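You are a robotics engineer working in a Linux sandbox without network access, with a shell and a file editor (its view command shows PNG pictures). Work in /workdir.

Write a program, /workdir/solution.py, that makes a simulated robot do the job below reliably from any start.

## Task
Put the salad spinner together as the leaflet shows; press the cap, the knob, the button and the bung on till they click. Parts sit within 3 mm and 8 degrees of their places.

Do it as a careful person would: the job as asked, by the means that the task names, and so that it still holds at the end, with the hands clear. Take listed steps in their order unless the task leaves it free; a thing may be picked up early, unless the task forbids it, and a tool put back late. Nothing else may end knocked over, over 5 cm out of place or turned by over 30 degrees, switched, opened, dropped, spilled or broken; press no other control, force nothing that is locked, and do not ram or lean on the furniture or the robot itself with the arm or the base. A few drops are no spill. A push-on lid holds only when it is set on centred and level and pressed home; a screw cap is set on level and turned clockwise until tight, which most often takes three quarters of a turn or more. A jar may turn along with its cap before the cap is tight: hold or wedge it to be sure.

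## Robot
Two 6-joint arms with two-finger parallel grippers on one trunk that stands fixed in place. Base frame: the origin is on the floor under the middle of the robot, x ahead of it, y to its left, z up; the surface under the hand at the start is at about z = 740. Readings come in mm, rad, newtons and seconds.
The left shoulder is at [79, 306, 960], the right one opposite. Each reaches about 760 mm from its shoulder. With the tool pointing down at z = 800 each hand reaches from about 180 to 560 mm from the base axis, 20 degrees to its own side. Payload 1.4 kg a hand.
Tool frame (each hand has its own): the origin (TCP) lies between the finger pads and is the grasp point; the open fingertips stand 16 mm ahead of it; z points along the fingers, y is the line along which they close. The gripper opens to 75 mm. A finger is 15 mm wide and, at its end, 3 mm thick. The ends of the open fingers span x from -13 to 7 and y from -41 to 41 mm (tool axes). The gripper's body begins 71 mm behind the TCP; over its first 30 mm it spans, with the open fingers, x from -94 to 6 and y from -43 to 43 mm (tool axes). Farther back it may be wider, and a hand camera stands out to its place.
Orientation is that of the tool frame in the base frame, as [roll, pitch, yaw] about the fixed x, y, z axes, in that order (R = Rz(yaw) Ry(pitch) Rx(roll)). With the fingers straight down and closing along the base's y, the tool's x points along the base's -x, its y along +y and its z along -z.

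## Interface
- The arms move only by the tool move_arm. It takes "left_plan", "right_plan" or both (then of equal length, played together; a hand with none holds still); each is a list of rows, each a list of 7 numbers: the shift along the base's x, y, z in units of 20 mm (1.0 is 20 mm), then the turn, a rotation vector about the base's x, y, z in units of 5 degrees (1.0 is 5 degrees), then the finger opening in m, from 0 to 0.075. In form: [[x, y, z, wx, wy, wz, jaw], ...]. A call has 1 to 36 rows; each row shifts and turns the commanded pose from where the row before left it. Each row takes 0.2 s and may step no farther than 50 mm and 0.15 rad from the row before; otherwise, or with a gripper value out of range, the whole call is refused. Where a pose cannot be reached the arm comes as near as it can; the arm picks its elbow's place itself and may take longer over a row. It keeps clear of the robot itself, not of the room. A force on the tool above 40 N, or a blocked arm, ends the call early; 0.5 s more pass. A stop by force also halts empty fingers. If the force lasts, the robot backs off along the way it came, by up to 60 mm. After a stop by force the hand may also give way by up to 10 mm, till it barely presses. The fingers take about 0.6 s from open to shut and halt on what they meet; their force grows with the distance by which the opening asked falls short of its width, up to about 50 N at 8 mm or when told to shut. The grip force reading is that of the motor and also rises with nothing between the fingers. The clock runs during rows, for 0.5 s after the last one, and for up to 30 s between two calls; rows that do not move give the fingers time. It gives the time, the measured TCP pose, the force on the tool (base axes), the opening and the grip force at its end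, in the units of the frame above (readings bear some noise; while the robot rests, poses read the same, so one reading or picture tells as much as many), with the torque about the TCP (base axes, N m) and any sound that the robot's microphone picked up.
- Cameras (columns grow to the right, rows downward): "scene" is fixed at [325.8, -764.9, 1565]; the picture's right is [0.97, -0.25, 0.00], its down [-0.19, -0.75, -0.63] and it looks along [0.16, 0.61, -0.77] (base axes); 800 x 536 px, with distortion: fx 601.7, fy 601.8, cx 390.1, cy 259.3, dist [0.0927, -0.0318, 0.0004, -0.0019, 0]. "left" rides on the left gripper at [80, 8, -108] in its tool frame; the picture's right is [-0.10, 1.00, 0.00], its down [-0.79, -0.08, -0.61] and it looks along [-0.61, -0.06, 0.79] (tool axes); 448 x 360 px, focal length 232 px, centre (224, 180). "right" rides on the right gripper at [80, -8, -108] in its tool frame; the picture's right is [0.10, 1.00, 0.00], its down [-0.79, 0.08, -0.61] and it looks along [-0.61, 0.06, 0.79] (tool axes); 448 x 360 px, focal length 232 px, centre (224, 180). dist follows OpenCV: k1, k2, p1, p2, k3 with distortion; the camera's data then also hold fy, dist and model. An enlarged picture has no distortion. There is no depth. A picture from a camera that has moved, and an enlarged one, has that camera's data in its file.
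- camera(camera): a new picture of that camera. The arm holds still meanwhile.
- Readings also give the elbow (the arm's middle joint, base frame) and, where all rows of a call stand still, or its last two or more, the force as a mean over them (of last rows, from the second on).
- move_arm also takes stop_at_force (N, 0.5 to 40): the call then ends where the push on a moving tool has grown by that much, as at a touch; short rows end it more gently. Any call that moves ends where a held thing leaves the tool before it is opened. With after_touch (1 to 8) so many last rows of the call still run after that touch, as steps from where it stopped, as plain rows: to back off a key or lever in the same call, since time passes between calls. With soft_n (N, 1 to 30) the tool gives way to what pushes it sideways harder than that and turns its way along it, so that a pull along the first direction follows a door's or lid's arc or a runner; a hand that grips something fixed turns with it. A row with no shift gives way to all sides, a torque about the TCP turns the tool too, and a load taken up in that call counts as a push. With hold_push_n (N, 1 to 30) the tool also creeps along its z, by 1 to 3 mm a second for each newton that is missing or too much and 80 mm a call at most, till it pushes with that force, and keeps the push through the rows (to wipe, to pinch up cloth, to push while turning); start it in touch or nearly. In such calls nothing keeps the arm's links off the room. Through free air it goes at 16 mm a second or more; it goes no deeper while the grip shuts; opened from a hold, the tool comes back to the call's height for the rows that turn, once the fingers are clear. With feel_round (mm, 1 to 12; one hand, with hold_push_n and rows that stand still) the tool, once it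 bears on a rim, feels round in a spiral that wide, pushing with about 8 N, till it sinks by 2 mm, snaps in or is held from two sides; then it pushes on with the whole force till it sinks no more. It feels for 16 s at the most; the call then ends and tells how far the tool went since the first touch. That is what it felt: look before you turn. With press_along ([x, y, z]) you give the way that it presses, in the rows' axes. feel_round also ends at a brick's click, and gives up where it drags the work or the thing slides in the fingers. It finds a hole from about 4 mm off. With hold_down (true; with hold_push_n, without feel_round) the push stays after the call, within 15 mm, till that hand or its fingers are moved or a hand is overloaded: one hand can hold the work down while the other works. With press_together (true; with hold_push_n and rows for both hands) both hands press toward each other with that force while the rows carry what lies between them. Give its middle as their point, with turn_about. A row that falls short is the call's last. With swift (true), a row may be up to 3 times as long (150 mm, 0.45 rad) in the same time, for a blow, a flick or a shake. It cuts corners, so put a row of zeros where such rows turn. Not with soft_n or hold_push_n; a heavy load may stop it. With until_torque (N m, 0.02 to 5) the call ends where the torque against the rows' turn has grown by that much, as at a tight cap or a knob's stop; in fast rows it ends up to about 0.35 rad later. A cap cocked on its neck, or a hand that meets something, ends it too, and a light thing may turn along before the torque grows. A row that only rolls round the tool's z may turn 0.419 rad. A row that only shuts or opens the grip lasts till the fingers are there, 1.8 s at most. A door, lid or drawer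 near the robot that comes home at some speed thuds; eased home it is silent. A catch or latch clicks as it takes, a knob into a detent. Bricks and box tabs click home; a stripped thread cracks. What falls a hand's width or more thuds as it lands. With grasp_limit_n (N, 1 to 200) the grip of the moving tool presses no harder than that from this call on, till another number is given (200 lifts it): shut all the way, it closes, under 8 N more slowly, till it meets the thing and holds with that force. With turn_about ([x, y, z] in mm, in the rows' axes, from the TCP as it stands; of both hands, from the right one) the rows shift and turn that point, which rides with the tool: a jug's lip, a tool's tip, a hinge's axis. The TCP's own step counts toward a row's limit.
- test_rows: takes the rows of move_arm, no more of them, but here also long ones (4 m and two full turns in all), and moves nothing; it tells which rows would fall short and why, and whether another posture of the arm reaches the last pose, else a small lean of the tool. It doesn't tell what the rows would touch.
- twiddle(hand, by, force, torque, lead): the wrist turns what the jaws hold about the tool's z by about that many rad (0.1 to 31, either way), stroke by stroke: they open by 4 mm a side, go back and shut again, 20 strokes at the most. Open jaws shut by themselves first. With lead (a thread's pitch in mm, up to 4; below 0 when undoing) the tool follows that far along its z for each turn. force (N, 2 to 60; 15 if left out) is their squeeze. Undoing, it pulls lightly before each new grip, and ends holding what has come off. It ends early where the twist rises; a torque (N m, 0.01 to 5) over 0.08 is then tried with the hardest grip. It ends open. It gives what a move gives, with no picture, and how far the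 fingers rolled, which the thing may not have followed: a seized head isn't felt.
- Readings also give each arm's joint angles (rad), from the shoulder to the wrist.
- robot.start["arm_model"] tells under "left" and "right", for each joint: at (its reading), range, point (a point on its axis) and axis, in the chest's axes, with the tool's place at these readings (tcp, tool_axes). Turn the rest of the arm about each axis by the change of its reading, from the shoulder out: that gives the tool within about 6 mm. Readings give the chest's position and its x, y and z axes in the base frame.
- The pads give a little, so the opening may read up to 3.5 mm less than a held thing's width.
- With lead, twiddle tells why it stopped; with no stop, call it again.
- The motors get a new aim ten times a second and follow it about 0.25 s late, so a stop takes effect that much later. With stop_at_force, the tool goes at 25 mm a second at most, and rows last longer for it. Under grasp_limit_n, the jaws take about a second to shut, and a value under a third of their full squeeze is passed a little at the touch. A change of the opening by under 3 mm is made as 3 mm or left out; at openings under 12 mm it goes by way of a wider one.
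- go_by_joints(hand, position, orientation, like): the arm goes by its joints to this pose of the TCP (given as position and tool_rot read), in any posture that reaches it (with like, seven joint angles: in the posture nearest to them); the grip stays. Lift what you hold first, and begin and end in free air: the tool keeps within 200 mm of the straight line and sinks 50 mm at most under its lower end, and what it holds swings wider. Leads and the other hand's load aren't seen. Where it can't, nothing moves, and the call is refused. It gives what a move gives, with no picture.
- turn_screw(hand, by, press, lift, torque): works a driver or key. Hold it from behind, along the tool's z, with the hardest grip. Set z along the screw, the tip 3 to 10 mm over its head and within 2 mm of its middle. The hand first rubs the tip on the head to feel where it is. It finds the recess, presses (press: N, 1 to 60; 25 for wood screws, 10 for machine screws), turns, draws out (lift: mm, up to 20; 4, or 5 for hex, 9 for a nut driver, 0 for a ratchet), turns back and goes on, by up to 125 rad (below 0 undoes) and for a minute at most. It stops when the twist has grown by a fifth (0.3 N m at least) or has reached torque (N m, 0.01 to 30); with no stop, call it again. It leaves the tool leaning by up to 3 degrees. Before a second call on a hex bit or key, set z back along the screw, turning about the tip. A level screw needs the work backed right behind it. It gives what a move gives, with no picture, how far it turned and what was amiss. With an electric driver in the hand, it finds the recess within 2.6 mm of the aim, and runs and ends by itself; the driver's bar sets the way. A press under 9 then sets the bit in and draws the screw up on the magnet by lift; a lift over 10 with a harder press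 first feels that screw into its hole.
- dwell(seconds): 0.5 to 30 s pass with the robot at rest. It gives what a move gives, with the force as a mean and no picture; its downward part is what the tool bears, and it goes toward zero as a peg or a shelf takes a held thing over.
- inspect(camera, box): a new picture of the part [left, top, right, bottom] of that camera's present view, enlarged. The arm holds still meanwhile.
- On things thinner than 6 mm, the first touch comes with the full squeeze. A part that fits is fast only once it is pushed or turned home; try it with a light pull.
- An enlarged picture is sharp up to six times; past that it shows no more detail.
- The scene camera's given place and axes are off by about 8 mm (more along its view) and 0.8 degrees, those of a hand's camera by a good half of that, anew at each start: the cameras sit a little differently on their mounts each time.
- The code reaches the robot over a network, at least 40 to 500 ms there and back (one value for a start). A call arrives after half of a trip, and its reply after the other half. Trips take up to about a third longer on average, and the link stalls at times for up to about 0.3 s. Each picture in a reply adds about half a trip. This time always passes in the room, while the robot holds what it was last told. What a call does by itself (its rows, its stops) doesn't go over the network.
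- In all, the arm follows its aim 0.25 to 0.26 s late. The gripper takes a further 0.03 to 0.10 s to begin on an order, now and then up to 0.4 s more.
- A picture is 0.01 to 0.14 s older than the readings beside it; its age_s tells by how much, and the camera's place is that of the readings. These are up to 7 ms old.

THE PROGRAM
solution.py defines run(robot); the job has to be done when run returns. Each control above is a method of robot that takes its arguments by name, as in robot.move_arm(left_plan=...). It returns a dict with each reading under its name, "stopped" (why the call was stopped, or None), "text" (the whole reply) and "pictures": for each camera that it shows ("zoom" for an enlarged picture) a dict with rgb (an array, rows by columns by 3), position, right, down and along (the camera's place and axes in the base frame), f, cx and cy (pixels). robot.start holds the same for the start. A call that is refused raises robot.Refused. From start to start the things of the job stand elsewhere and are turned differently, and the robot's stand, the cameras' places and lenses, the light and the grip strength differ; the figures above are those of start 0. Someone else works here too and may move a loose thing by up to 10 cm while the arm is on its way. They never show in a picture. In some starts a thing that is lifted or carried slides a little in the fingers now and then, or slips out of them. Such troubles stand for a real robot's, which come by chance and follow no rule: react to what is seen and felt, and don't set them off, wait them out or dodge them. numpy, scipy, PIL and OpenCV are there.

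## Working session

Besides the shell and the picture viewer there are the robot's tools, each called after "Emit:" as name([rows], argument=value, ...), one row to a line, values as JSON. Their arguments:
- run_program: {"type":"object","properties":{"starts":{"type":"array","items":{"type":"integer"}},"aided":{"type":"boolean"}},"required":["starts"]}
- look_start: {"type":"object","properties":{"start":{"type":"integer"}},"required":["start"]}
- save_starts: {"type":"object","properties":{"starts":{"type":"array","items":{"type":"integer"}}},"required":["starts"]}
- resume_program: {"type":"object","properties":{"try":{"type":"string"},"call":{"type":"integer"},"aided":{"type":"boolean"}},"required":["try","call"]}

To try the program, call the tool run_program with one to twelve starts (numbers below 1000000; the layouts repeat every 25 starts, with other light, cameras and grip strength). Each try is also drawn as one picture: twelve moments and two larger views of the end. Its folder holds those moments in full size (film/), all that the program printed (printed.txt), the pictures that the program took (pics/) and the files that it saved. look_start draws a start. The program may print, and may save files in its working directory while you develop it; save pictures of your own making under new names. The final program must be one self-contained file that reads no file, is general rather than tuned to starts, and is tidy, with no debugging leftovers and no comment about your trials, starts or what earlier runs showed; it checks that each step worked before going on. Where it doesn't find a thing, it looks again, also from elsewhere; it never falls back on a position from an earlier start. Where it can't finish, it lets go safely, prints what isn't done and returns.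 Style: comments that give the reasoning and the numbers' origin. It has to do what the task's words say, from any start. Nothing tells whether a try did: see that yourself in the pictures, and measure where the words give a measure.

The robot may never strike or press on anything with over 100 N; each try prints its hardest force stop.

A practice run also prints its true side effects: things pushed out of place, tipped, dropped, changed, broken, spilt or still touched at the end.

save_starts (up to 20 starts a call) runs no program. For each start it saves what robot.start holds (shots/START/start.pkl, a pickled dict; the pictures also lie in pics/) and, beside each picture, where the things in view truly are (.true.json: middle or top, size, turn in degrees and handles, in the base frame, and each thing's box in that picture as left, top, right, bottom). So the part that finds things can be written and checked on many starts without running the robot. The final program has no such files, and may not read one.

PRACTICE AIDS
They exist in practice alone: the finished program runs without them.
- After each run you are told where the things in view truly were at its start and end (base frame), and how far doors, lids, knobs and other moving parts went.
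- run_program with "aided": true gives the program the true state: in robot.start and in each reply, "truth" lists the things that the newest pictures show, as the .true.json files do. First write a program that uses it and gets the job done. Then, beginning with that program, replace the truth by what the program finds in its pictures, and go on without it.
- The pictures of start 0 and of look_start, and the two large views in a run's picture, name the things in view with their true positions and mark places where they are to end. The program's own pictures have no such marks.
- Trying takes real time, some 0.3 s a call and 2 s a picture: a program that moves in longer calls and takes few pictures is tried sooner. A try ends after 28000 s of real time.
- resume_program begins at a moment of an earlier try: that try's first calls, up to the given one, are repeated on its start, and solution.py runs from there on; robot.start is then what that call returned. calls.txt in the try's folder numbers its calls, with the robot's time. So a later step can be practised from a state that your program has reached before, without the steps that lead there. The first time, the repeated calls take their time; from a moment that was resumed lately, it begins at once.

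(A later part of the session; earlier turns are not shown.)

```bash
cd /workdir && ls && wc -l src/*.py dev/*.py && cat src/10_geometry.py src/20_shapes.py
```

```text
dev
pics
runs
shots
solution.py
src
start0
tmp
   165 src/10_geometry.py
   210 src/20_shapes.py
   197 src/30_belief.py
   164 src/40_fitting.py
   301 src/50_planning.py
   213 src/60_bench.py
   239 src/70_finding.py
   196 src/80_handling.py
    67 dev/ba.py
    76 dev/base.py
     9 dev/build.py
    51 dev/camfit.py
    34 dev/colours.py
    10 dev/data.py
    96 dev/devtools.py
    49 dev/errfit.py
    26 dev/errfit2.py
    48 dev/exp1.py
    32 dev/exp2.py
    12 dev/exp3.py
    27 dev/exp4.py
    36 dev/findtest.py
    52 dev/fingerfit.py
    13 dev/mont.py
    41 dev/plantest.py
    34 dev/shapes0.py
    22 dev/show.py
    45 dev/tomo.py
   124 dev/vis.py
  2589 total
import contextlib
import functools
import itertools
import re

import cv2
import numpy as np
from scipy.spatial import ConvexHull, cKDTree
from scipy.spatial.transform import Rotation

# ======================================================================================
# Poses (4 x 4 matrices; mm and rad) and the arms' kinematics
# ======================================================================================

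UP = np.array([0.0, 0.0, 1.0])
DEG = np.pi / 180


class Trouble(Exception):
    """A step did not work out; the caller may try again."""


def norm(v):
    return np.linalg.norm(v, axis=-1)


def unit(v):
    v = np.asarray(v, float)
    return v / (norm(v)[..., None] + 1e-12)


def wrap(angle):
    return (angle + np.pi) % (2 * np.pi) - np.pi


def skew(v):
    return np.array([[0, -v[2], v[1]], [v[2], 0, -v[0]], [-v[1], v[0], 0]])


def rotation(vector):
    return cv2.Rodrigues(np.array(vector, float))[0]


def rotation_vector(R):
    return Rotation.from_matrix(R).as_rotvec()


def pose(position=(0, 0, 0), R=None):
    T = np.eye(4)
    T[:3, 3] = position
    if R is not None:
        T[:3, :3] = R
    return T


def about(axis, angle):
    """The pose, or stack of poses, that turns about axis 0, 1 or 2."""
    T = np.tile(np.eye(4), np.shape(angle) + (1, 1))
    i, j = (axis + 1) % 3, (axis + 2) % 3
    T[..., i, i] = T[..., j, j] = np.cos(angle)
    T[..., j, i] = np.sin(angle)
    T[..., i, j] = -np.sin(angle)
    return T


def inverse(T):
    return np.linalg.inv(T)


def put(T, points):
    return np.asarray(points, float) @ T[:3, :3].T + T[:3, 3]


def raised(T, height):
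    return pose(UP * height) @ T


def nudged(T, step):
    """T shifted by step[:3] and turned about its own origin by step[3:]."""
    return pose(T[:3, 3] + step[:3], rotation(step[3:]) @ T[:3, :3])


def step_to(goal, T):
    """The step that nudges T into goal."""
    return np.r_[goal[:3, 3] - T[:3, 3], rotation_vector(goal[:3, :3] @ T[:3, :3].T)]


def lever(offset):
    """Carries a small motion (shift, turn) of a body over to the point at this offset."""
    A = np.eye(6)
    A[:3, 3:] = -skew(offset)
    return A


def both(R):
    """Turns the shift and the turn of a small motion into other axes."""
    return np.kron(np.eye(2), R)


def tilt_of(T):
    return np.arccos(np.clip(T[2, 2], -1, 1))


def yaw_of(T):
    return np.arctan2(T[1, 0], T[0, 0])


def towards(axis):
    """The shortest turn that takes the z axis into this one."""
    side = np.cross(UP, axis)
    side = unit(side) if norm(side) > 1e-6 else np.array([1.0, 0, 0])
    return rotation(side * np.arccos(np.clip(axis[2], -1, 1)))


def leaning(heading, lean):
    """A tool that points down, leaning with its fingers along heading, the camera behind."""
    return about(2, heading) @ about(1, np.pi - lean)


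# Lengths and ranges are those of robot.start["arm_model"]. The joints as counted here:
# azimuth, shoulder, elbow bend, wrist pitch, wrist swing, roll.
ARM_BASE = {"left": np.array([60.0, 300, 960]), "right": np.array([60.0, -300, 960])}
SHOULDER_OUT, UPPER_ARM, FOREARM, FOREARM_KINK, WRIST_LINK = 20.0, 264.0, 252.2, 0.2402, 74.0
TCP_FROM_WRIST = np.array([44.0, 0, 165.5])
# The least bend keeps the arm 5 mm short of straight, where it could not correct its reach.
JOINT_LOW = np.array([-2.0, -1.536, 0.28, -1.536, -1.3, -2.059])
JOINT_HIGH = np.array([2.0, 2.059, 2.81, 1.536, 1.3, 2.059])


def joints_for(side, T, least_bend=0.0):
    """Joint angles for a tool pose or a stack of them. Beyond reach, the arm points that way."""
    wrist = T[..., :3, 3] - T[..., :3, :3] @ TCP_FROM_WRIST - ARM_BASE[side]
    azimuth = np.arctan2(wrist[..., 1], wrist[..., 0])
    local = about(2, -azimuth) @ T
    pitch = np.arctan2(local[..., 0, 2], local[..., 2, 2]) % (2 * np.pi)
    swing = -np.arcsin(np.clip(local[..., 1, 2], -1, 1))
    roll = np.arctan2(local[..., 1, 0], local[..., 1, 1])
    out = norm(wrist[..., :2]) - SHOULDER_OUT - WRIST_LINK * np.sin(pitch)
    up = wrist[..., 2] - WRIST_LINK * np.cos(pitch)
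    cosine = (out ** 2 + up ** 2 - UPPER_ARM ** 2 - FOREARM ** 2) / (2 * UPPER_ARM * FOREARM)
    bend = np.arccos(np.clip(cosine, -1, np.cos(least_bend)))
    shoulder = np.arctan2(out, up) - np.arctan2(FOREARM * np.sin(bend),
                                                UPPER_ARM + FOREARM * np.cos(bend))
    return np.stack([azimuth, shoulder, bend, pitch - shoulder - bend - FOREARM_KINK, swing, roll], -1)


def links_at(side, q):
    """The frames after each of the six joints, and last the tool's."""
    T, frames = pose(ARM_BASE[side]), []
    offsets = [(0, 0, 0), (SHOULDER_OUT, 0, 0), UP * UPPER_ARM, UP * FOREARM, UP * WRIST_LINK, (0, 0, 0)]
    for offset, axis, angle in zip(offsets, (2, 1, 1, 1, 0, 2), q + [0, 0, 0, FOREARM_KINK, 0, 0]):
        T = T @ pose(offset) @ about(axis, angle)
        frames.append(T)
    return frames + [T @ pose(TCP_FROM_WRIST)]


def tool_at(side, q):
    return links_at(side, q)[-1]


def joint_effects(side, q):
    """The tool's small motion (shift, turn) for each joint's."""
    *links, tool = links_at(side, q)
    axes = np.array([T[:3, axis] for T, axis in zip(links, (2, 1, 1, 1, 0, 2))])
    return np.c_[np.cross(axes, tool[:3, 3] - np.array(links)[:, :3, 3]), axes].T

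# ======================================================================================
# Shapes: the parts, the boards and the hand
# ======================================================================================


class Turned:
    """Solids of revolution about upright axes, each (x, y, profile).

    A profile lists (radius, height) from the bottom, up the outside and over the top.
    The circles at the radius `teeth` are those of a gear's jagged rim."""

    def __init__(self, *solids, teeth=None):
        bands, creases, cloud = [], [], []
        for x, y, profile in solids:
            p = np.array(profile, float)
            run = np.diff(p, axis=0)
            normals = unit(run[:, ::-1] * [1, -1])
            bands += [(x, y, *a, *b, *n) for a, b, n in zip(p, p[1:], normals)]
            closed = np.allclose(p[0], p[-1])
            for i, corner in enumerate(p[:len(p) - closed]):
                a, b = normals[i - 1 if i or closed else 0], normals[min(i, len(normals) - 1)]
                bend = np.arctan2(a[0] * b[1] - a[1] * b[0], a @ b)
                if not closed and i in (0, len(p) - 1):
                    bend = np.pi / 2  # an open end meets another solid
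                if corner[0] > 0:
                    creases.append((x, y, *corner, *a, *b, bend))
        self.bands, self.creases, self.teeth = np.array(bands), np.array(creases), teeth
        for x, y, r0, z0, r1, z1, _, _ in bands:
            gap = np.clip(max(r0, r1) / 7, 3, 9)
            for share in np.linspace(0, 1, int(np.hypot(r1 - r0, z1 - z0) / gap) + 2):
                r = r0 + share * (r1 - r0)
                a = np.linspace(0, 2 * np.pi, int(2 * np.pi * r / gap) + 1, endpoint=False)
                cloud += zip(x + r * np.cos(a), y + r * np.sin(a), 0 * a + z0 + share * (z1 - z0))
        # The outward-facing bands' hulls together make the silhouette.
        ring = about(2, np.arange(0, 360, 15) * DEG)[:, :3, 0]
        self.hulls = [np.r_[r0 * ring + (x, y, z0), r1 * ring + (x, y, z1)]
                      for x, y, r0, z0, r1, z1, outward, _ in bands if outward > 0.05]
        self.cloud = np.unique(np.round(cloud, 2), axis=0)
        self.radius, self.height = norm(self.cloud[:, :2]).max(), self.cloud[:, 2].max()
        self.middle = UP * self.height / 2
        self.size = np.hypot(self.radius, self.height / 2)

    def blocks(self, points, eye):
        """Which of the lines from the points to the eye run through the shape."""
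        x0, y0, r0, z0, r1, z1 = self.bands[:, :6].T
        x, y, z = points[:, :1] - x0, points[:, 1:2] - y0, points[:, 2:] - z0
        dx, dy, dz = unit(eye - points).T[..., None]
        flat = z0 == z1
        with np.errstate(all="ignore"):
            t = -z / dz
            r = np.hypot(x + t * dx, y + t * dy)
            hit = flat & (t > 0) & ((r - r0) * (r - r1) <= 0)
            slope = (r1 - r0) / np.where(flat, 1, z1 - z0)
            r = r0 + slope * z
            a, b = dx * dx + dy * dy - (slope * dz) ** 2, x * dx + y * dy - r * slope * dz
            root = np.sqrt(b * b - a * (x * x + y * y - r * r))
            for t in ((-b - root) / a, (-b + root) / a):
                share = (z + t * dz) / (z1 - z0)
                hit |= ~flat & (t > 0) & (share >= 0) & (share <= 1)
        return hit.any(1)

    def edges(self, eye, gap):
        """Points on the creases and outlines that the eye sees, their tangents, and their
        outward normals (zero where the edge is no outline)."""
        creases = self.creases
        if self.teeth and gap < 1.5:  # so fine a look would see the single teeth
            creases = creases[creases[:, 2] != self.teeth]
        counts = np.clip(2 * np.pi * creases[:, 2] / gap, 10, 240).astype(int)
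        a = np.concatenate([np.arange(n) * 2 * np.pi / n for n in counts])
        c = np.repeat(creases, counts, axis=0)
        out = np.c_[np.cos(a), np.sin(a), 0 * a]
        points = out * c[:, 2:3] + c[:, [0, 1, 3]]
        sides = out * c[:, 4:5] + UP * c[:, 5:6], out * c[:, 6:7] + UP * c[:, 7:8]
        one, other = ((side * (eye - points)).sum(1) > 0 for side in sides)
        outline = (one != other) & (c[:, 8] > 0)
        sharp = np.abs(c[:, 8]) > 32 * DEG  # a softer bend shows only as an outline
        rows = [np.c_[points, -out[:, 1], out[:, 0], 0 * a, sum(sides), outline][outline | one & other & sharp]]
        for x, y, r0, z0, r1, z1, nr, nz in self.bands[self.bands[:, 6] > 0.05]:
            grazing = (r0 - nz * (eye[2] - z0) / nr) / np.hypot(eye[0] - x, eye[1] - y)
            if abs(grazing) >= 1:
                continue
            n = int(np.clip(np.hypot(r1 - r0, z1 - z0) / gap, 1, 40))
            for a in np.arctan2(eye[1] - y, eye[0] - x) + np.arccos(grazing) * np.array([-1, 1]):
                out = np.array([np.cos(a), np.sin(a), 0])
                run = out * (r1 - r0) + UP * (z1 - z0)
                rows.append(np.c_[out * r0 + (x, y, z0) + (np.arange(n)[:, None] + 0.5) / n * run,
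                                  np.tile(np.r_[run, out * nr + UP * nz, 1], (n, 1))])
        rows = np.vstack(rows)
        rows = rows[~self.blocks(rows[:, :3] + 0.15 * rows[:, 6:9], eye)]
        return rows[:, :3], unit(rows[:, 3:6]), rows[:, 6:9] * rows[:, 9:]


class Wire:
    """Straight edges along paths of points."""

    def __init__(self, *paths):
        self.lines = [pair for path in paths for pair in itertools.pairwise(np.array(path, float))]
        self.middle = np.mean(self.lines, axis=(0, 1))
        self.size = norm(np.array(self.lines) - self.middle).max()

    def edges(self, eye, gap):
        rows = [np.r_[a + share * (b - a), unit(b - a)] for a, b in self.lines
                for share in np.linspace(0, 1, int(norm(b - a) / gap) + 3)[1:-1]]
        rows = np.array(rows)
        return rows[:, :3], rows[:, 3:], 0 * rows[:, 3:]


def lathe(*profile, teeth=None):
    return Turned((0, 0, profile), teeth=teeth)


def pin(x, y, radius, foot, top):
    return x, y, [(radius, foot), (radius, top - 1), (radius - 1, top), (0, top)]


def dome(radius, foot):
    return [(radius, foot), (0.93 * radius, foot + 1.1), (0.78 * radius, foot + 1.9), (0.45 * radius, foot + 2.7),
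            (0, foot + 3)]


def socket(x, outer, inner, foot, top):
    return x, 0, [(outer, foot), (outer, top), (inner + 1, top), (inner, top - 1), (inner, foot)]


# The parts' measures come from enlarged pictures of them.
PLANET_PINS = [25.5 * np.array([np.cos(a), np.sin(a)]) for a in np.radians([90, 210, 330])]
BRAKE_X, BUNG_X, CRANK_X = -73.0, 73.0, 33.0
SHAPES = {
    "bowl": lathe((0, 0), (66, 0), (72, 5), (90, 100), (87, 100), (68.5, 5), (3.5, 5), (3.5, 30), (0, 30)),
    "basket": lathe((4.5, 0), (62, 0), (78, 78), (76, 78), (60.7, 4), (9, 4), (9, 20),
                    (4.5, 20), (4.5, 0)),
    "plate": lathe((0, 0), (72, 0), (72, 5.3), (79, 5.3), (79, 8.3), (6, 8.3), (6, 73), (5, 74), (0, 74)),
    "lid": Turned((0, 0, [(6.7, 8), (92, 8), (92, 0), (95, 0), (95, 11), (53, 11), (53, 23),
                          (49, 23), (48, 22), (48, 11), (6.7, 11), (6.7, 8)]),
                  socket(BRAKE_X, 11, 6.4, 11, 25), socket(BUNG_X, 14.5, 10.8, 11, 19),
                  *[pin(x, y, 3, 11, 27) for x, y in PLANET_PINS]),
    "sun": lathe((6.4, 0), (11.6, 0), (11.6, 10), (9.2, 10), (9.2, 19), (6.4, 19), (6.4, 0), teeth=11.6),
    "planet": lathe((3.4, 0), (16.3, 0), (16.3, 10), (7, 10), (7, 19), (3.4, 19), (3.4, 0), teeth=16.3),
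    "wheel": Turned((0, 0, [(6.7, 0), (47, 0), (47, 25), (12, 25), (12, 37), (6.7, 37), (6.7, 0)]),
                    pin(CRANK_X, 0, 4, 25, 41)),
    "collar": lathe((6.5, 0), (11, 0), (11, 9), (6.5, 9), (6.5, 0)),
    "knob": lathe((0, 17), (4.4, 17), (4.4, 0), (8, 0), (8, 17), (11.5, 31), (11.5, 43), (7, 48), (0, 48)),
    "cap": lathe((0, 9), (6.4, 9), (6.4, 0), (12, 0), *dome(12, 12)),
    "plunger": lathe((0, 0), (6, 0), (6, 23), (0, 23)),
    "button": lathe((0, 17), (11.4, 17), (11.4, 0), (15, 0), *dome(15, 20)),
    "bung": lathe((0, 0), (9.3, 0), (10.5, 1.2), (10.5, 6), (14.5, 6), (14.5, 9), (6.5, 9), (6.5, 22),
                  (5.5, 23), (0, 23)),
}
REVERSIBLE = "collar", "plunger"  # the same either way up
TABLE_Z, BOARD_Z = 740.0, 748.0
BOARD_HALF = np.array([167.5, 150.0])
BOARD = Wire([(x, y, 0) for x, y in BOARD_HALF * [(1, 1), (1, -1), (-1, -1), (-1, 1), (1, 1)]])


class Convex:
    """The hull of some points, thought larger by pad."""

    def __init__(self, points, pad=0.0):
        hull = ConvexHull(np.array(points, float))
        self.corners, self.pad = hull.points[hull.vertices], pad
        self.planes = np.unique(np.round(hull.equations, 4), axis=0)
        self.middle = (self.corners.min(0) + self.corners.max(0)) / 2
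        self.size = norm(self.corners - self.middle).max() + pad

    def distance(self, points):
        """A lower bound of each point's distance, negative inside."""
        return (points @ self.planes[:, :3].T + self.planes[:, 3]).max(1) - self.pad

    def blocks(self, points, eye, margin):
        above = points @ self.planes[:, :3].T + self.planes[:, 3] - margin
        rate = (eye - points) @ self.planes[:, :3].T
        crossing = -above / np.where(rate == 0, 1e-9, rate)
        return np.where(rate < 0, crossing, 0).max(1, initial=0) < np.where(rate < 0, 1, crossing).min(1, initial=1)


def box(xs, ys, zs, pad=0.0):
    return Convex(list(itertools.product(xs, ys, zs)), pad)


# A finger as its own camera shows it: (z, x of its slanting back, thickness). Its front
# edge runs straight at x = 6. The pad grips about the point PAD.
FINGER = [(13.2, -7.1, 3.0), (-11.8, -28.6, 7.6), (-45.5, -57.7, 21.9), (-71, -72, 26)]
PAD = np.array([-1.5, 0, 10])
HAND_BODY = box((-94, 6), (-43, 43), (-101, -71), 3)  # as the robot's description gives it
WRIST = Convex([(x, y, z) for z, r in ((-101, 32), (-190, 62), (-275, 62))
                for x in (-44 - r, -44 + r) for y in (-r, r)], 3)
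BOOM = box((-15, 80), (-12, 12), (-126, -112), 3)
CAMERA_BOX = box((72, 101), (-19, 19), (-131, -102), 3)
SIGHT = Convex([(x, y, z) for x, z, r in ((70, -90, 3), (14, -8, 7)) for y in (-r, r) for x in (x - r, x + r)])  # camera to pads
ARM_LINK = box((-55, 55), (-45, 45), (-40, 300))


@functools.cache
def hand_pieces(width):
    """Convex pieces of the hand at this opening, in the tool's frame; the fingers come first."""
    pieces = []
    for side in (1, -1):
        rings = [[(x, side * (width / 2 + y), z) for x in (6, back) for y in (0, thick)]
                 for z, back, thick in FINGER]
        tip = [(6, side * (width / 2 + y), 16) for y in (0, 2.5)]
        pieces += [Convex(tip + rings[0] + rings[1]), Convex(rings[1] + rings[2] + rings[3])]
    return pieces + [HAND_BODY, WRIST, BOOM, CAMERA_BOX]


def finger_edges(width):
    """The edges of the open fingers that their own camera sees best."""
    paths = [[(6, 2.5, 16), (6, 7.6, -11.8), (6, 21.9, -45.5)],
             [(4.7, 0.13, 16), (-7.1, -0.35, 13.2), (-36.5, 1.2, -20.9)]]
    return Wire(*[[(x, side * (width / 2 + y), z) for x, y, z in path] for path in paths for side in (1, -1)])
```

```bash
cd /workdir && cat src/30_belief.py src/40_fitting.py
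```

```text
# ======================================================================================
# What is believed of the cameras, arms and things: one Kalman filter over them all
# ======================================================================================


def spread(shift, turn):
    """Standard deviations of a pose, from mm and degrees (each one figure or three)."""
    return np.r_[np.broadcast_to(shift, 3), np.broadcast_to(turn, 3) * DEG]


class Belief:
    """The joint covariance of the errors of all members."""

    def __init__(self):
        self.cov, self.members = np.zeros((0, 0)), []

    def join(self, member, sigma):
        start = len(self.cov)
        self.cov = np.pad(self.cov, (0, len(sigma)))
        self.members.append(member)
        slot = slice(start, len(self.cov))
        self.cov[slot, slot] = np.diag(np.square(sigma))
        return slot

    def fade(self, slot, keep, sigma):
        """Keeps a share of what is known of these errors, and adds fresh ones."""
        self.cov[slot] *= np.reshape(keep, (-1, 1))
        self.cov[:, slot] *= keep
        self.cov[slot, slot] += np.diag(np.square(sigma))

    def learn(self, J, info, pull):
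        """Takes in a measurement of J @ errors, as its information and information @ value."""
        gain = self.cov @ J.T @ inverse(np.eye(len(J)) + info @ J @ self.cov @ J.T)
        self.cov -= gain @ info @ J @ self.cov
        self.cov = (self.cov + self.cov.T) / 2
        for member in self.members:
            member.correct((gain @ pull)[member.slot])

    def between(self, origin, frame):
        """The frame's pose in origin's, and how that depends on the errors."""
        (A, JA), (B, JB) = origin.frame(), frame.frame()
        return inverse(A) @ B, both(A[:3, :3].T) @ (JB - lever(B[:3, 3] - A[:3, 3]) @ JA)


class Frame:
    """An uncertain pose, relative to a parent or to the room."""

    def __init__(self, belief, local, sigma, parent=None):
        self.belief, self.local, self.parent = belief, local, parent
        self.slot = belief.join(self, sigma)

    @property
    def pose(self):
        return self.parent.pose @ self.local if self.parent else self.local

    def frame(self):
        """The pose in the room, and its small motion for each error in the belief."""
        P, J = self.parent.frame() if self.parent else (np.eye(4), np.zeros((6, len(self.belief.cov))))
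        J = lever(P[:3, :3] @ self.local[:3, 3]) @ J
        J[:, self.slot] += both(P[:3, :3])
        return P @ self.local, J

    def correct(self, step):
        self.local = nudged(self.local, step)

    def attach(self, parent):
        """Lets it ride on another parent from where it is."""
        self.local, J = self.belief.between(parent, self) if parent else self.frame()
        self.parent = parent
        self.belief.cov[self.slot] = J @ self.belief.cov
        self.belief.cov[:, self.slot] = self.belief.cov @ J.T

    def doubt(self, sigma):
        """It may have moved by so much, in its parent's axes."""
        self.belief.fade(self.slot, 1.0, sigma)

    def reset(self, local, sigma, parent=None):
        self.local, self.parent = local, parent
        self.belief.fade(self.slot, 0.0, sigma)


class Thing(Frame):
    def __init__(self, belief, kind, name=None):
        super().__init__(belief, np.eye(4), np.zeros(6))
        self.kind, self.name, self.shape = kind, name or kind, SHAPES.get(kind, BOARD)
        self.known = False  # whether its pose means anything

    @property
    def middle(self):
        return put(self.pose, self.shape.middle)

    def lose(self):
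        """It is no longer where it was thought to be; that place is kept as a hint."""
        self.attach(None)
        self.known = False

    def loosen(self, share=1.0):
        """Allows that it, and what it rides on, has been nudged."""
        if isinstance(self.parent, Arm):  # the pads hold it along y, but let it slide and swivel
            self.doubt(share * spread((2, 0.3, 2), (1.5, 6, 1.5)))
        elif self.parent:  # on its guide it has a few tenths of play, and spins
            self.doubt(share * spread((0.5, 0.5, 1), (0.7, 0.7, 7)))
        else:
            self.doubt(share * spread((2.5, 2.5, 0.3), (0.3, 0.3, 4)))
        if self.parent:
            self.parent.loosen(share)


def stated_pose(picture):
    axes = np.c_[picture["right"], picture["down"], picture["along"]]
    return pose(picture["position"], Rotation.from_matrix(axes).as_matrix())


class Camera(Frame):
    def __init__(self, belief, name, picture, sigma, arm=None):
        self.mount = inverse(arm.read) @ stated_pose(picture) if arm else stated_pose(picture)
        super().__init__(belief, self.mount, sigma, arm)
        self.name, self.f, self.centre = name, picture["f"], np.array([picture["cx"], picture["cy"]])
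        self.extent = np.array(picture["rgb"].shape[1::-1])
        self.distortion = np.array(picture.get("dist", np.zeros(5)), float)


class Arm:
    """An arm's readings, and the model of where its tool truly is.

    The truth differs from the readings by an offset in each joint, a sag that grows with
    the joint's lever arm, gear play, a shift of the arm's base, a shift of the fingers on
    the flange, and a small rest that changes as the arm travels. The sizes below are those
    that the hand cameras show when they look at the same things from many postures."""

    OFFSET, SAG, PLAY, BASE, FLANGE, REST = (slice(0, 6), slice(6, 12), slice(12, 18),
                                             slice(18, 21), slice(21, 24), slice(24, 30))
    BACKLASH = np.array([0.08, 0, 0, 0, 0.12, 0.07]) * DEG
    PLAY_SIGMA = np.array([0.04, 0.02, 0.02, 0.04, 0.06, 0.05]) * DEG
    REST_SIGMA = spread(0.7, 0.13)

    def __init__(self, belief, side, start):
        self.belief, self.side, self.errors = belief, side, np.zeros(30)
        self.slot = belief.join(self, np.r_[
            np.array([0.4, 1, 1.7, 2.5, 1.2, 1.7]) * DEG, np.array([0, 0.6, 1.2, 0.8, 0.8, 0]) * DEG,
            self.PLAY_SIGMA, [9, 6, 6], [1, 0.7, 1], self.REST_SIGMA])
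        self.read, self.lash, self.load = None, np.zeros(6), None
        self.take_reading(start)
        self.jaw = 75.0  # the opening asked for
        # The hand cameras sit some 3 mm and 0.4 degrees off their stated mounts.
        self.camera = Camera(belief, side, start["pictures"][side], spread(3.5, 0.4), self)

    def take_reading(self, reply):
        self.width, self.force = reply[self.side + "_width"], np.array(reply[self.side + "_contact_force"])
        self.take_pose(pose(reply[self.side + "_position"],
                            Rotation.from_euler("xyz", reply[self.side + "_tool_rot"]).as_matrix()))

    def take_pose(self, read):
        q = joints_for(self.side, read)
        if self.read is not None:
            self.lash = np.clip(self.lash - (q - self.q), -self.BACKLASH, self.BACKLASH)
            step = step_to(read, self.read)
            self.forget(self.PLAY, np.maximum(np.abs(q - self.q) - 0.001, 0) / 0.006, self.PLAY_SIGMA)
            self.forget(self.REST, np.full(6, norm(step[:3]) / 200 + norm(step[3:]) / 0.8), self.REST_SIGMA)
        self.read, self.q = read, q
        self.correct(0)

    def forget(self, part, travel, sigma):
        keep = np.exp(-travel)
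        self.errors[part] *= keep
        start = self.slot.start
        self.belief.fade(slice(start + part.start, start + part.stop), keep, sigma * np.sqrt(1 - keep ** 2))

    def loosen(self, share=1.0):
        """Allows that the tool is farther off than the model has it, as under a push."""
        self.belief.fade(slice(self.slot.start + self.REST.start, self.slot.stop), 1.0, 3 * share * self.REST_SIGMA)

    def correct(self, step):
        self.errors += step
        self.effects = joint_effects(self.side, self.q)
        # Lever arms of the hand's weight, which acts near the wrist, in units of its reach.
        weight = lever(self.read[:3, :3] @ [-30, 0, -120]) @ self.effects
        self.levers = weight[2] / [1, 400, 400, 120, 60, 1]
        e = self.errors
        self.bias = e[self.OFFSET] + e[self.SAG] * self.levers + e[self.PLAY] + self.lash
        self.pose = nudged(self.truly(self.q), e[self.REST])

    def truly(self, q):
        """The tool's true pose when the joints read q."""
        return pose(self.errors[self.BASE]) @ tool_at(self.side, q + self.bias) @ pose(self.errors[self.FLANGE])

    def joints(self, T, least_bend=0.0):
        """The joints' readings at a true tool pose, or at a stack of them."""
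        T = pose(-self.errors[self.BASE]) @ T @ pose(-self.errors[self.FLANGE])
        return joints_for(self.side, T, least_bend) - self.bias

    def frame(self):
        J = np.zeros((6, len(self.belief.cov)))
        J[:, self.slot] = np.c_[self.effects, self.effects * self.levers, self.effects, np.eye(6, 3),
                                both(self.pose[:3, :3])[:, :3], np.eye(6)]
        return self.pose, J

# ======================================================================================
# Laying a shape's edges on those of a picture
# ======================================================================================

FAINT = 0.02  # an edge of this contrast (in log brightness) is as likely grain as not


class View:
    """A picture, free of distortion, with the camera that took it."""

    def __init__(self, camera, picture):
        self.camera, self.rgb, self.f = camera, picture["rgb"], picture["f"]
        self.centre = np.array([picture["cx"], picture["cy"]]) - 0.5  # pixel middles are whole
        self.extent = np.array(self.rgb.shape[1::-1])
        if "dist" in picture:
            K = np.array([[self.f, 0, self.centre[0]], [0, self.f, self.centre[1]], [0, 0, 1]])
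            lens = K * [[1, 1, 1], [1, picture["fy"] / self.f, 1], [1, 1, 1]]
            self.rgb = cv2.undistort(self.rgb, lens, np.array(picture["dist"], float), None, K)
        # In logarithms an edge is as strong in the shade as in the light; the added 25
        # keeps the grain of the darks down.
        red, green, blue = np.log(self.rgb.astype(np.float32) + 25).transpose(2, 0, 1)
        self.image = np.dstack([(red + green + blue) / 3, 1.5 * (red - green), green - blue])
        self.blurs = {}

    def pixels(self, points):
        return points[..., :2] / points[..., 2:] * self.f + self.centre

    def shows(self, points, border=3):
        u = self.pixels(points)
        return (points[..., 2] > 20) & np.all((u > border) & (u < self.extent - 1 - border), axis=-1)

    def blurred(self, sigma):
        sigma = round(sigma, 1)
        if sigma not in self.blurs:
            self.blurs[sigma] = cv2.GaussianBlur(self.image, (0, 0), sigma)
        return self.blurs[sigma]

    def contrast(self):
        slope = np.hypot(*(norm(cv2.Sobel(self.blurred(1.5), -1, i, 1 - i)) / 8 for i in (0, 1)))
        return slope / (slope + FAINT)

    def nearest_edges(self, u, normals, reach):
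        """For each pixel, how far along its normal the likeliest edge lies, and how sure it is."""
        sigma = max(0.7, reach / 5)
        steps = np.arange(-1.5 * sigma - reach, reach + 1.6 * sigma, 0.7 * sigma)
        steps -= steps.mean()
        along = normals[:, ::-1] * [1, -1] * 1.5 * sigma
        at = np.float32((u + along * [[[-1]], [[0]], [[1]]]).reshape(-1, 1, 2)
                        + np.tile(normals, (3, 1))[:, None] * steps[:, None])
        cut = cv2.remap(self.blurred(sigma), at[..., 0], at[..., 1], cv2.INTER_CUBIC,
                        borderMode=cv2.BORDER_REPLICATE).reshape(3, len(u), -1, 3).mean(0)
        slope = norm(cut[:, 2:] - cut[:, :-2]) / 1.4
        before, here, after = slope[:, :-2], slope[:, 1:-1], slope[:, 2:]
        sure = here ** 2 / (here ** 2 + FAINT ** 2) * ((here >= before) & (here > after))
        best = (np.sqrt(here) * sure * np.exp(-0.5 * (steps[2:-2] / (0.6 * reach)) ** 2)).argmax(1)
        before, here, after, sure = (a[np.arange(len(u)), best] for a in (before, here, after, sure))
        between = (before - after) / np.minimum(before - 2 * here + after, -1e-9)
        return steps[2:-2][best] + 0.35 * sigma * np.clip(between, -1, 1), sure

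    def best_shifts(self, u, normals, cov, sigma, count):
        """The shifts that lay most of these pixels on edges that run their way."""
        scale = max(1.0, sigma / 1.3)
        image = cv2.resize(self.blurred(sigma), None, fx=1 / scale, fy=1 / scale, interpolation=cv2.INTER_LINEAR)
        gx, gy = (cv2.Sobel(image, -1, i, 1 - i, scale=sigma / scale / 8) for i in (1, 0))
        xx, xy, yy = (gx * gx).sum(2), (gx * gy).sum(2), (gy * gy).sum(2)
        r = int(min(3.5 * np.sqrt(np.diag(cov).max()) / scale + 2, 60))
        straight, slanted = (np.pad(a / (xx + yy + FAINT ** 2), r + 1) for a in (xx - yy, 2 * xy))
        score = np.zeros((2 * r + 1, 2 * r + 1), np.float32)
        for (x, y), (a, b) in zip(np.round((u + 0.5) / scale + 0.5).astype(int), normals):
            window = np.s_[y:y + 2 * r + 1, x:x + 2 * r + 1]
            score += (a * a - b * b) * straight[window] + 2 * a * b * slanted[window]
        shifts = np.moveaxis(np.mgrid[-r:r + 1, -r:r + 1][::-1], 0, -1) * scale
        score = score / len(u) - 0.012 * (shifts @ inverse(cov + np.eye(2) * scale ** 2) * shifts).sum(-1)
        peaks = (score == cv2.dilate(score, np.ones((3, 3)))) & (score > score.max() - 0.15)
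        return shifts[peaks][np.argsort(-score[peaks])[:count]]


class Fit:
    """The pose of a shape in one view, from a guess M (in the camera's frame) with covariance cov.

    hidden(points) tells which points other things cover. `match` is the share of the
    shape's edges that were found, `count` how many were looked for; `info` and `pull` are
    the measurement of the step from M."""

    def __init__(self, view, shape, M, cov, hidden, starts=3):
        self.view, self.shape, self.guess, self.hidden = view, shape, M, hidden
        self.depth = max(norm(put(M, shape.middle)), 50)
        self.px = view.f / self.depth  # pixels to the mm
        self.fine = max(2.0, 0.5 * self.px)  # the shapes are good to some tenths of a mm
        self.cov = cov + np.diag(spread(0.1, 0.05) ** 2)
        self.match, self.merit, self.count, self.surprise, self.pose = 0.0, -np.inf, 0, 0.0, M
        u, normals, motion, _ = self.sample(M, 5)
        if len(u) < 8:
            return
        # Of the doubt, a mere shift is searched for, and the rest sets how far to feel.
        shift = motion.mean(0)
        shift_cov = shift @ self.cov @ shift.T
        gain = self.cov @ shift.T @ inverse(shift_cov)
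        across = np.einsum("ni,nij->nj", normals, motion)
        rest = np.sqrt(np.mean((across @ (self.cov - gain @ shift @ self.cov) * across).sum(1)))
        reach = np.clip(2.5 * rest, 1.5 * self.fine, 24)
        shifts = [np.zeros(2)]
        if np.sqrt(np.trace(shift_cov)) > 0.6 * self.fine:
            u, normals, _, _ = self.sample(M, max(4, reach))
            if len(u) >= 8:
                shifts = view.best_shifts(u, normals, shift_cov, max(1, reach / 4), starts)
        for start in shifts:
            self.refine(gain @ start, reach)

    @property
    def good(self):
        # A shape laid on mere wood grain and shadows finds a third of its edges at the most.
        return self.match > 0.5 and self.count >= 14 and self.surprise < 25

    def sample(self, M, gap):
        """Pixels on the shape's edges, their normals, their motion with a step of M, and
        whether the normal points out of (1) or into (-1) an outline."""
        points, tangents, outward = self.shape.edges(inverse(M)[:3, 3], gap / self.px)
        points = put(M, points)
        keep = self.view.shows(points)
        if keep.any():
            keep[keep] = ~self.hidden(points[keep])
        points, tangents, outward = points[keep], tangents[keep] @ M[:3, :3].T, outward[keep] @ M[:3, :3].T
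        slide = np.concatenate([np.tile(np.eye(2), (len(points), 1, 1)),
                                -points[:, :2, None] / points[:, 2:, None]], 2) * self.view.f / points[:, 2:, None]
        normals = unit(np.einsum("nij,nj->ni", slide, tangents))[:, ::-1] * [1, -1]
        motion = np.concatenate([slide, np.cross((points - M[:3, 3])[:, None], slide)], 2)
        return self.view.pixels(points), normals, motion, np.sign(np.einsum("ni,nij,nj->n", normals, slide, outward))

    def refine(self, step, reach):
        # A seventh unknown takes up the blur and glare that swell an outline, by 0.4 px or so.
        x, prior = np.r_[step, 0], np.diag(np.full(7, 1 / 0.4 ** 2))
        prior[:6, :6] = inverse(self.cov)
        rounds = int(np.ceil(np.log(reach / self.fine) / np.log(1.5))) + 1
        for reach in [*np.geomspace(reach, self.fine, rounds), self.fine]:
            u, normals, motion, outward = self.sample(nudged(self.guess, x[:6]), max(4, reach))
            if len(u) < 8:
                return
            J = np.c_[np.einsum("ni,nij->nj", normals, motion), outward]
            found, sure = self.view.nearest_edges(u, normals, reach)
            value = found + J[:, :6] @ x[:6]
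            # Neighbouring points share their errors, so they count as 40 at the most.
            worth = sure * min(0.5, 40 / len(u)) / (reach / 5) ** 2
            for _ in range(4):
                miss = (value - J @ x) / (reach / 3)
                weight = worth / (1 + miss ** 2) ** 2
                info, pull = J.T @ (J * weight[:, None]), J.T @ (weight * value)
                x = np.linalg.solve(info + prior, pull)
        match = np.mean(sure / (1 + miss ** 4))
        merit = match - 0.01 * x @ prior @ x
        if merit > self.merit:
            self.match, self.merit, self.count, self.pose = match, merit, len(u), nudged(self.guess, x[:6])
            swell = info[:6, 6] / (info[6, 6] + prior[6, 6])
            info, pull = info[:6, :6] - np.outer(swell, info[6, :6]), pull[:6] - swell * pull[6]
            # No picture is trusted beyond the shape's own errors and a fifth of a pixel.
            side, line = 0.07 + 0.2 / self.px, unit(put(self.guess, self.shape.middle))
            floor = np.diag(np.r_[[side] * 3, [2 * side / self.shape.size] * 3] ** 2)
            floor[:3, :3] += np.outer(line, line) * (0.5 * side * self.depth / self.shape.size) ** 2
            soften = inverse(np.eye(6) + info @ floor)
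            self.info, self.pull = soften @ info, soften @ pull
            step = np.linalg.solve(self.info + prior[:6, :6], self.pull)
            self.surprise = step @ prior[:6, :6] @ step
```

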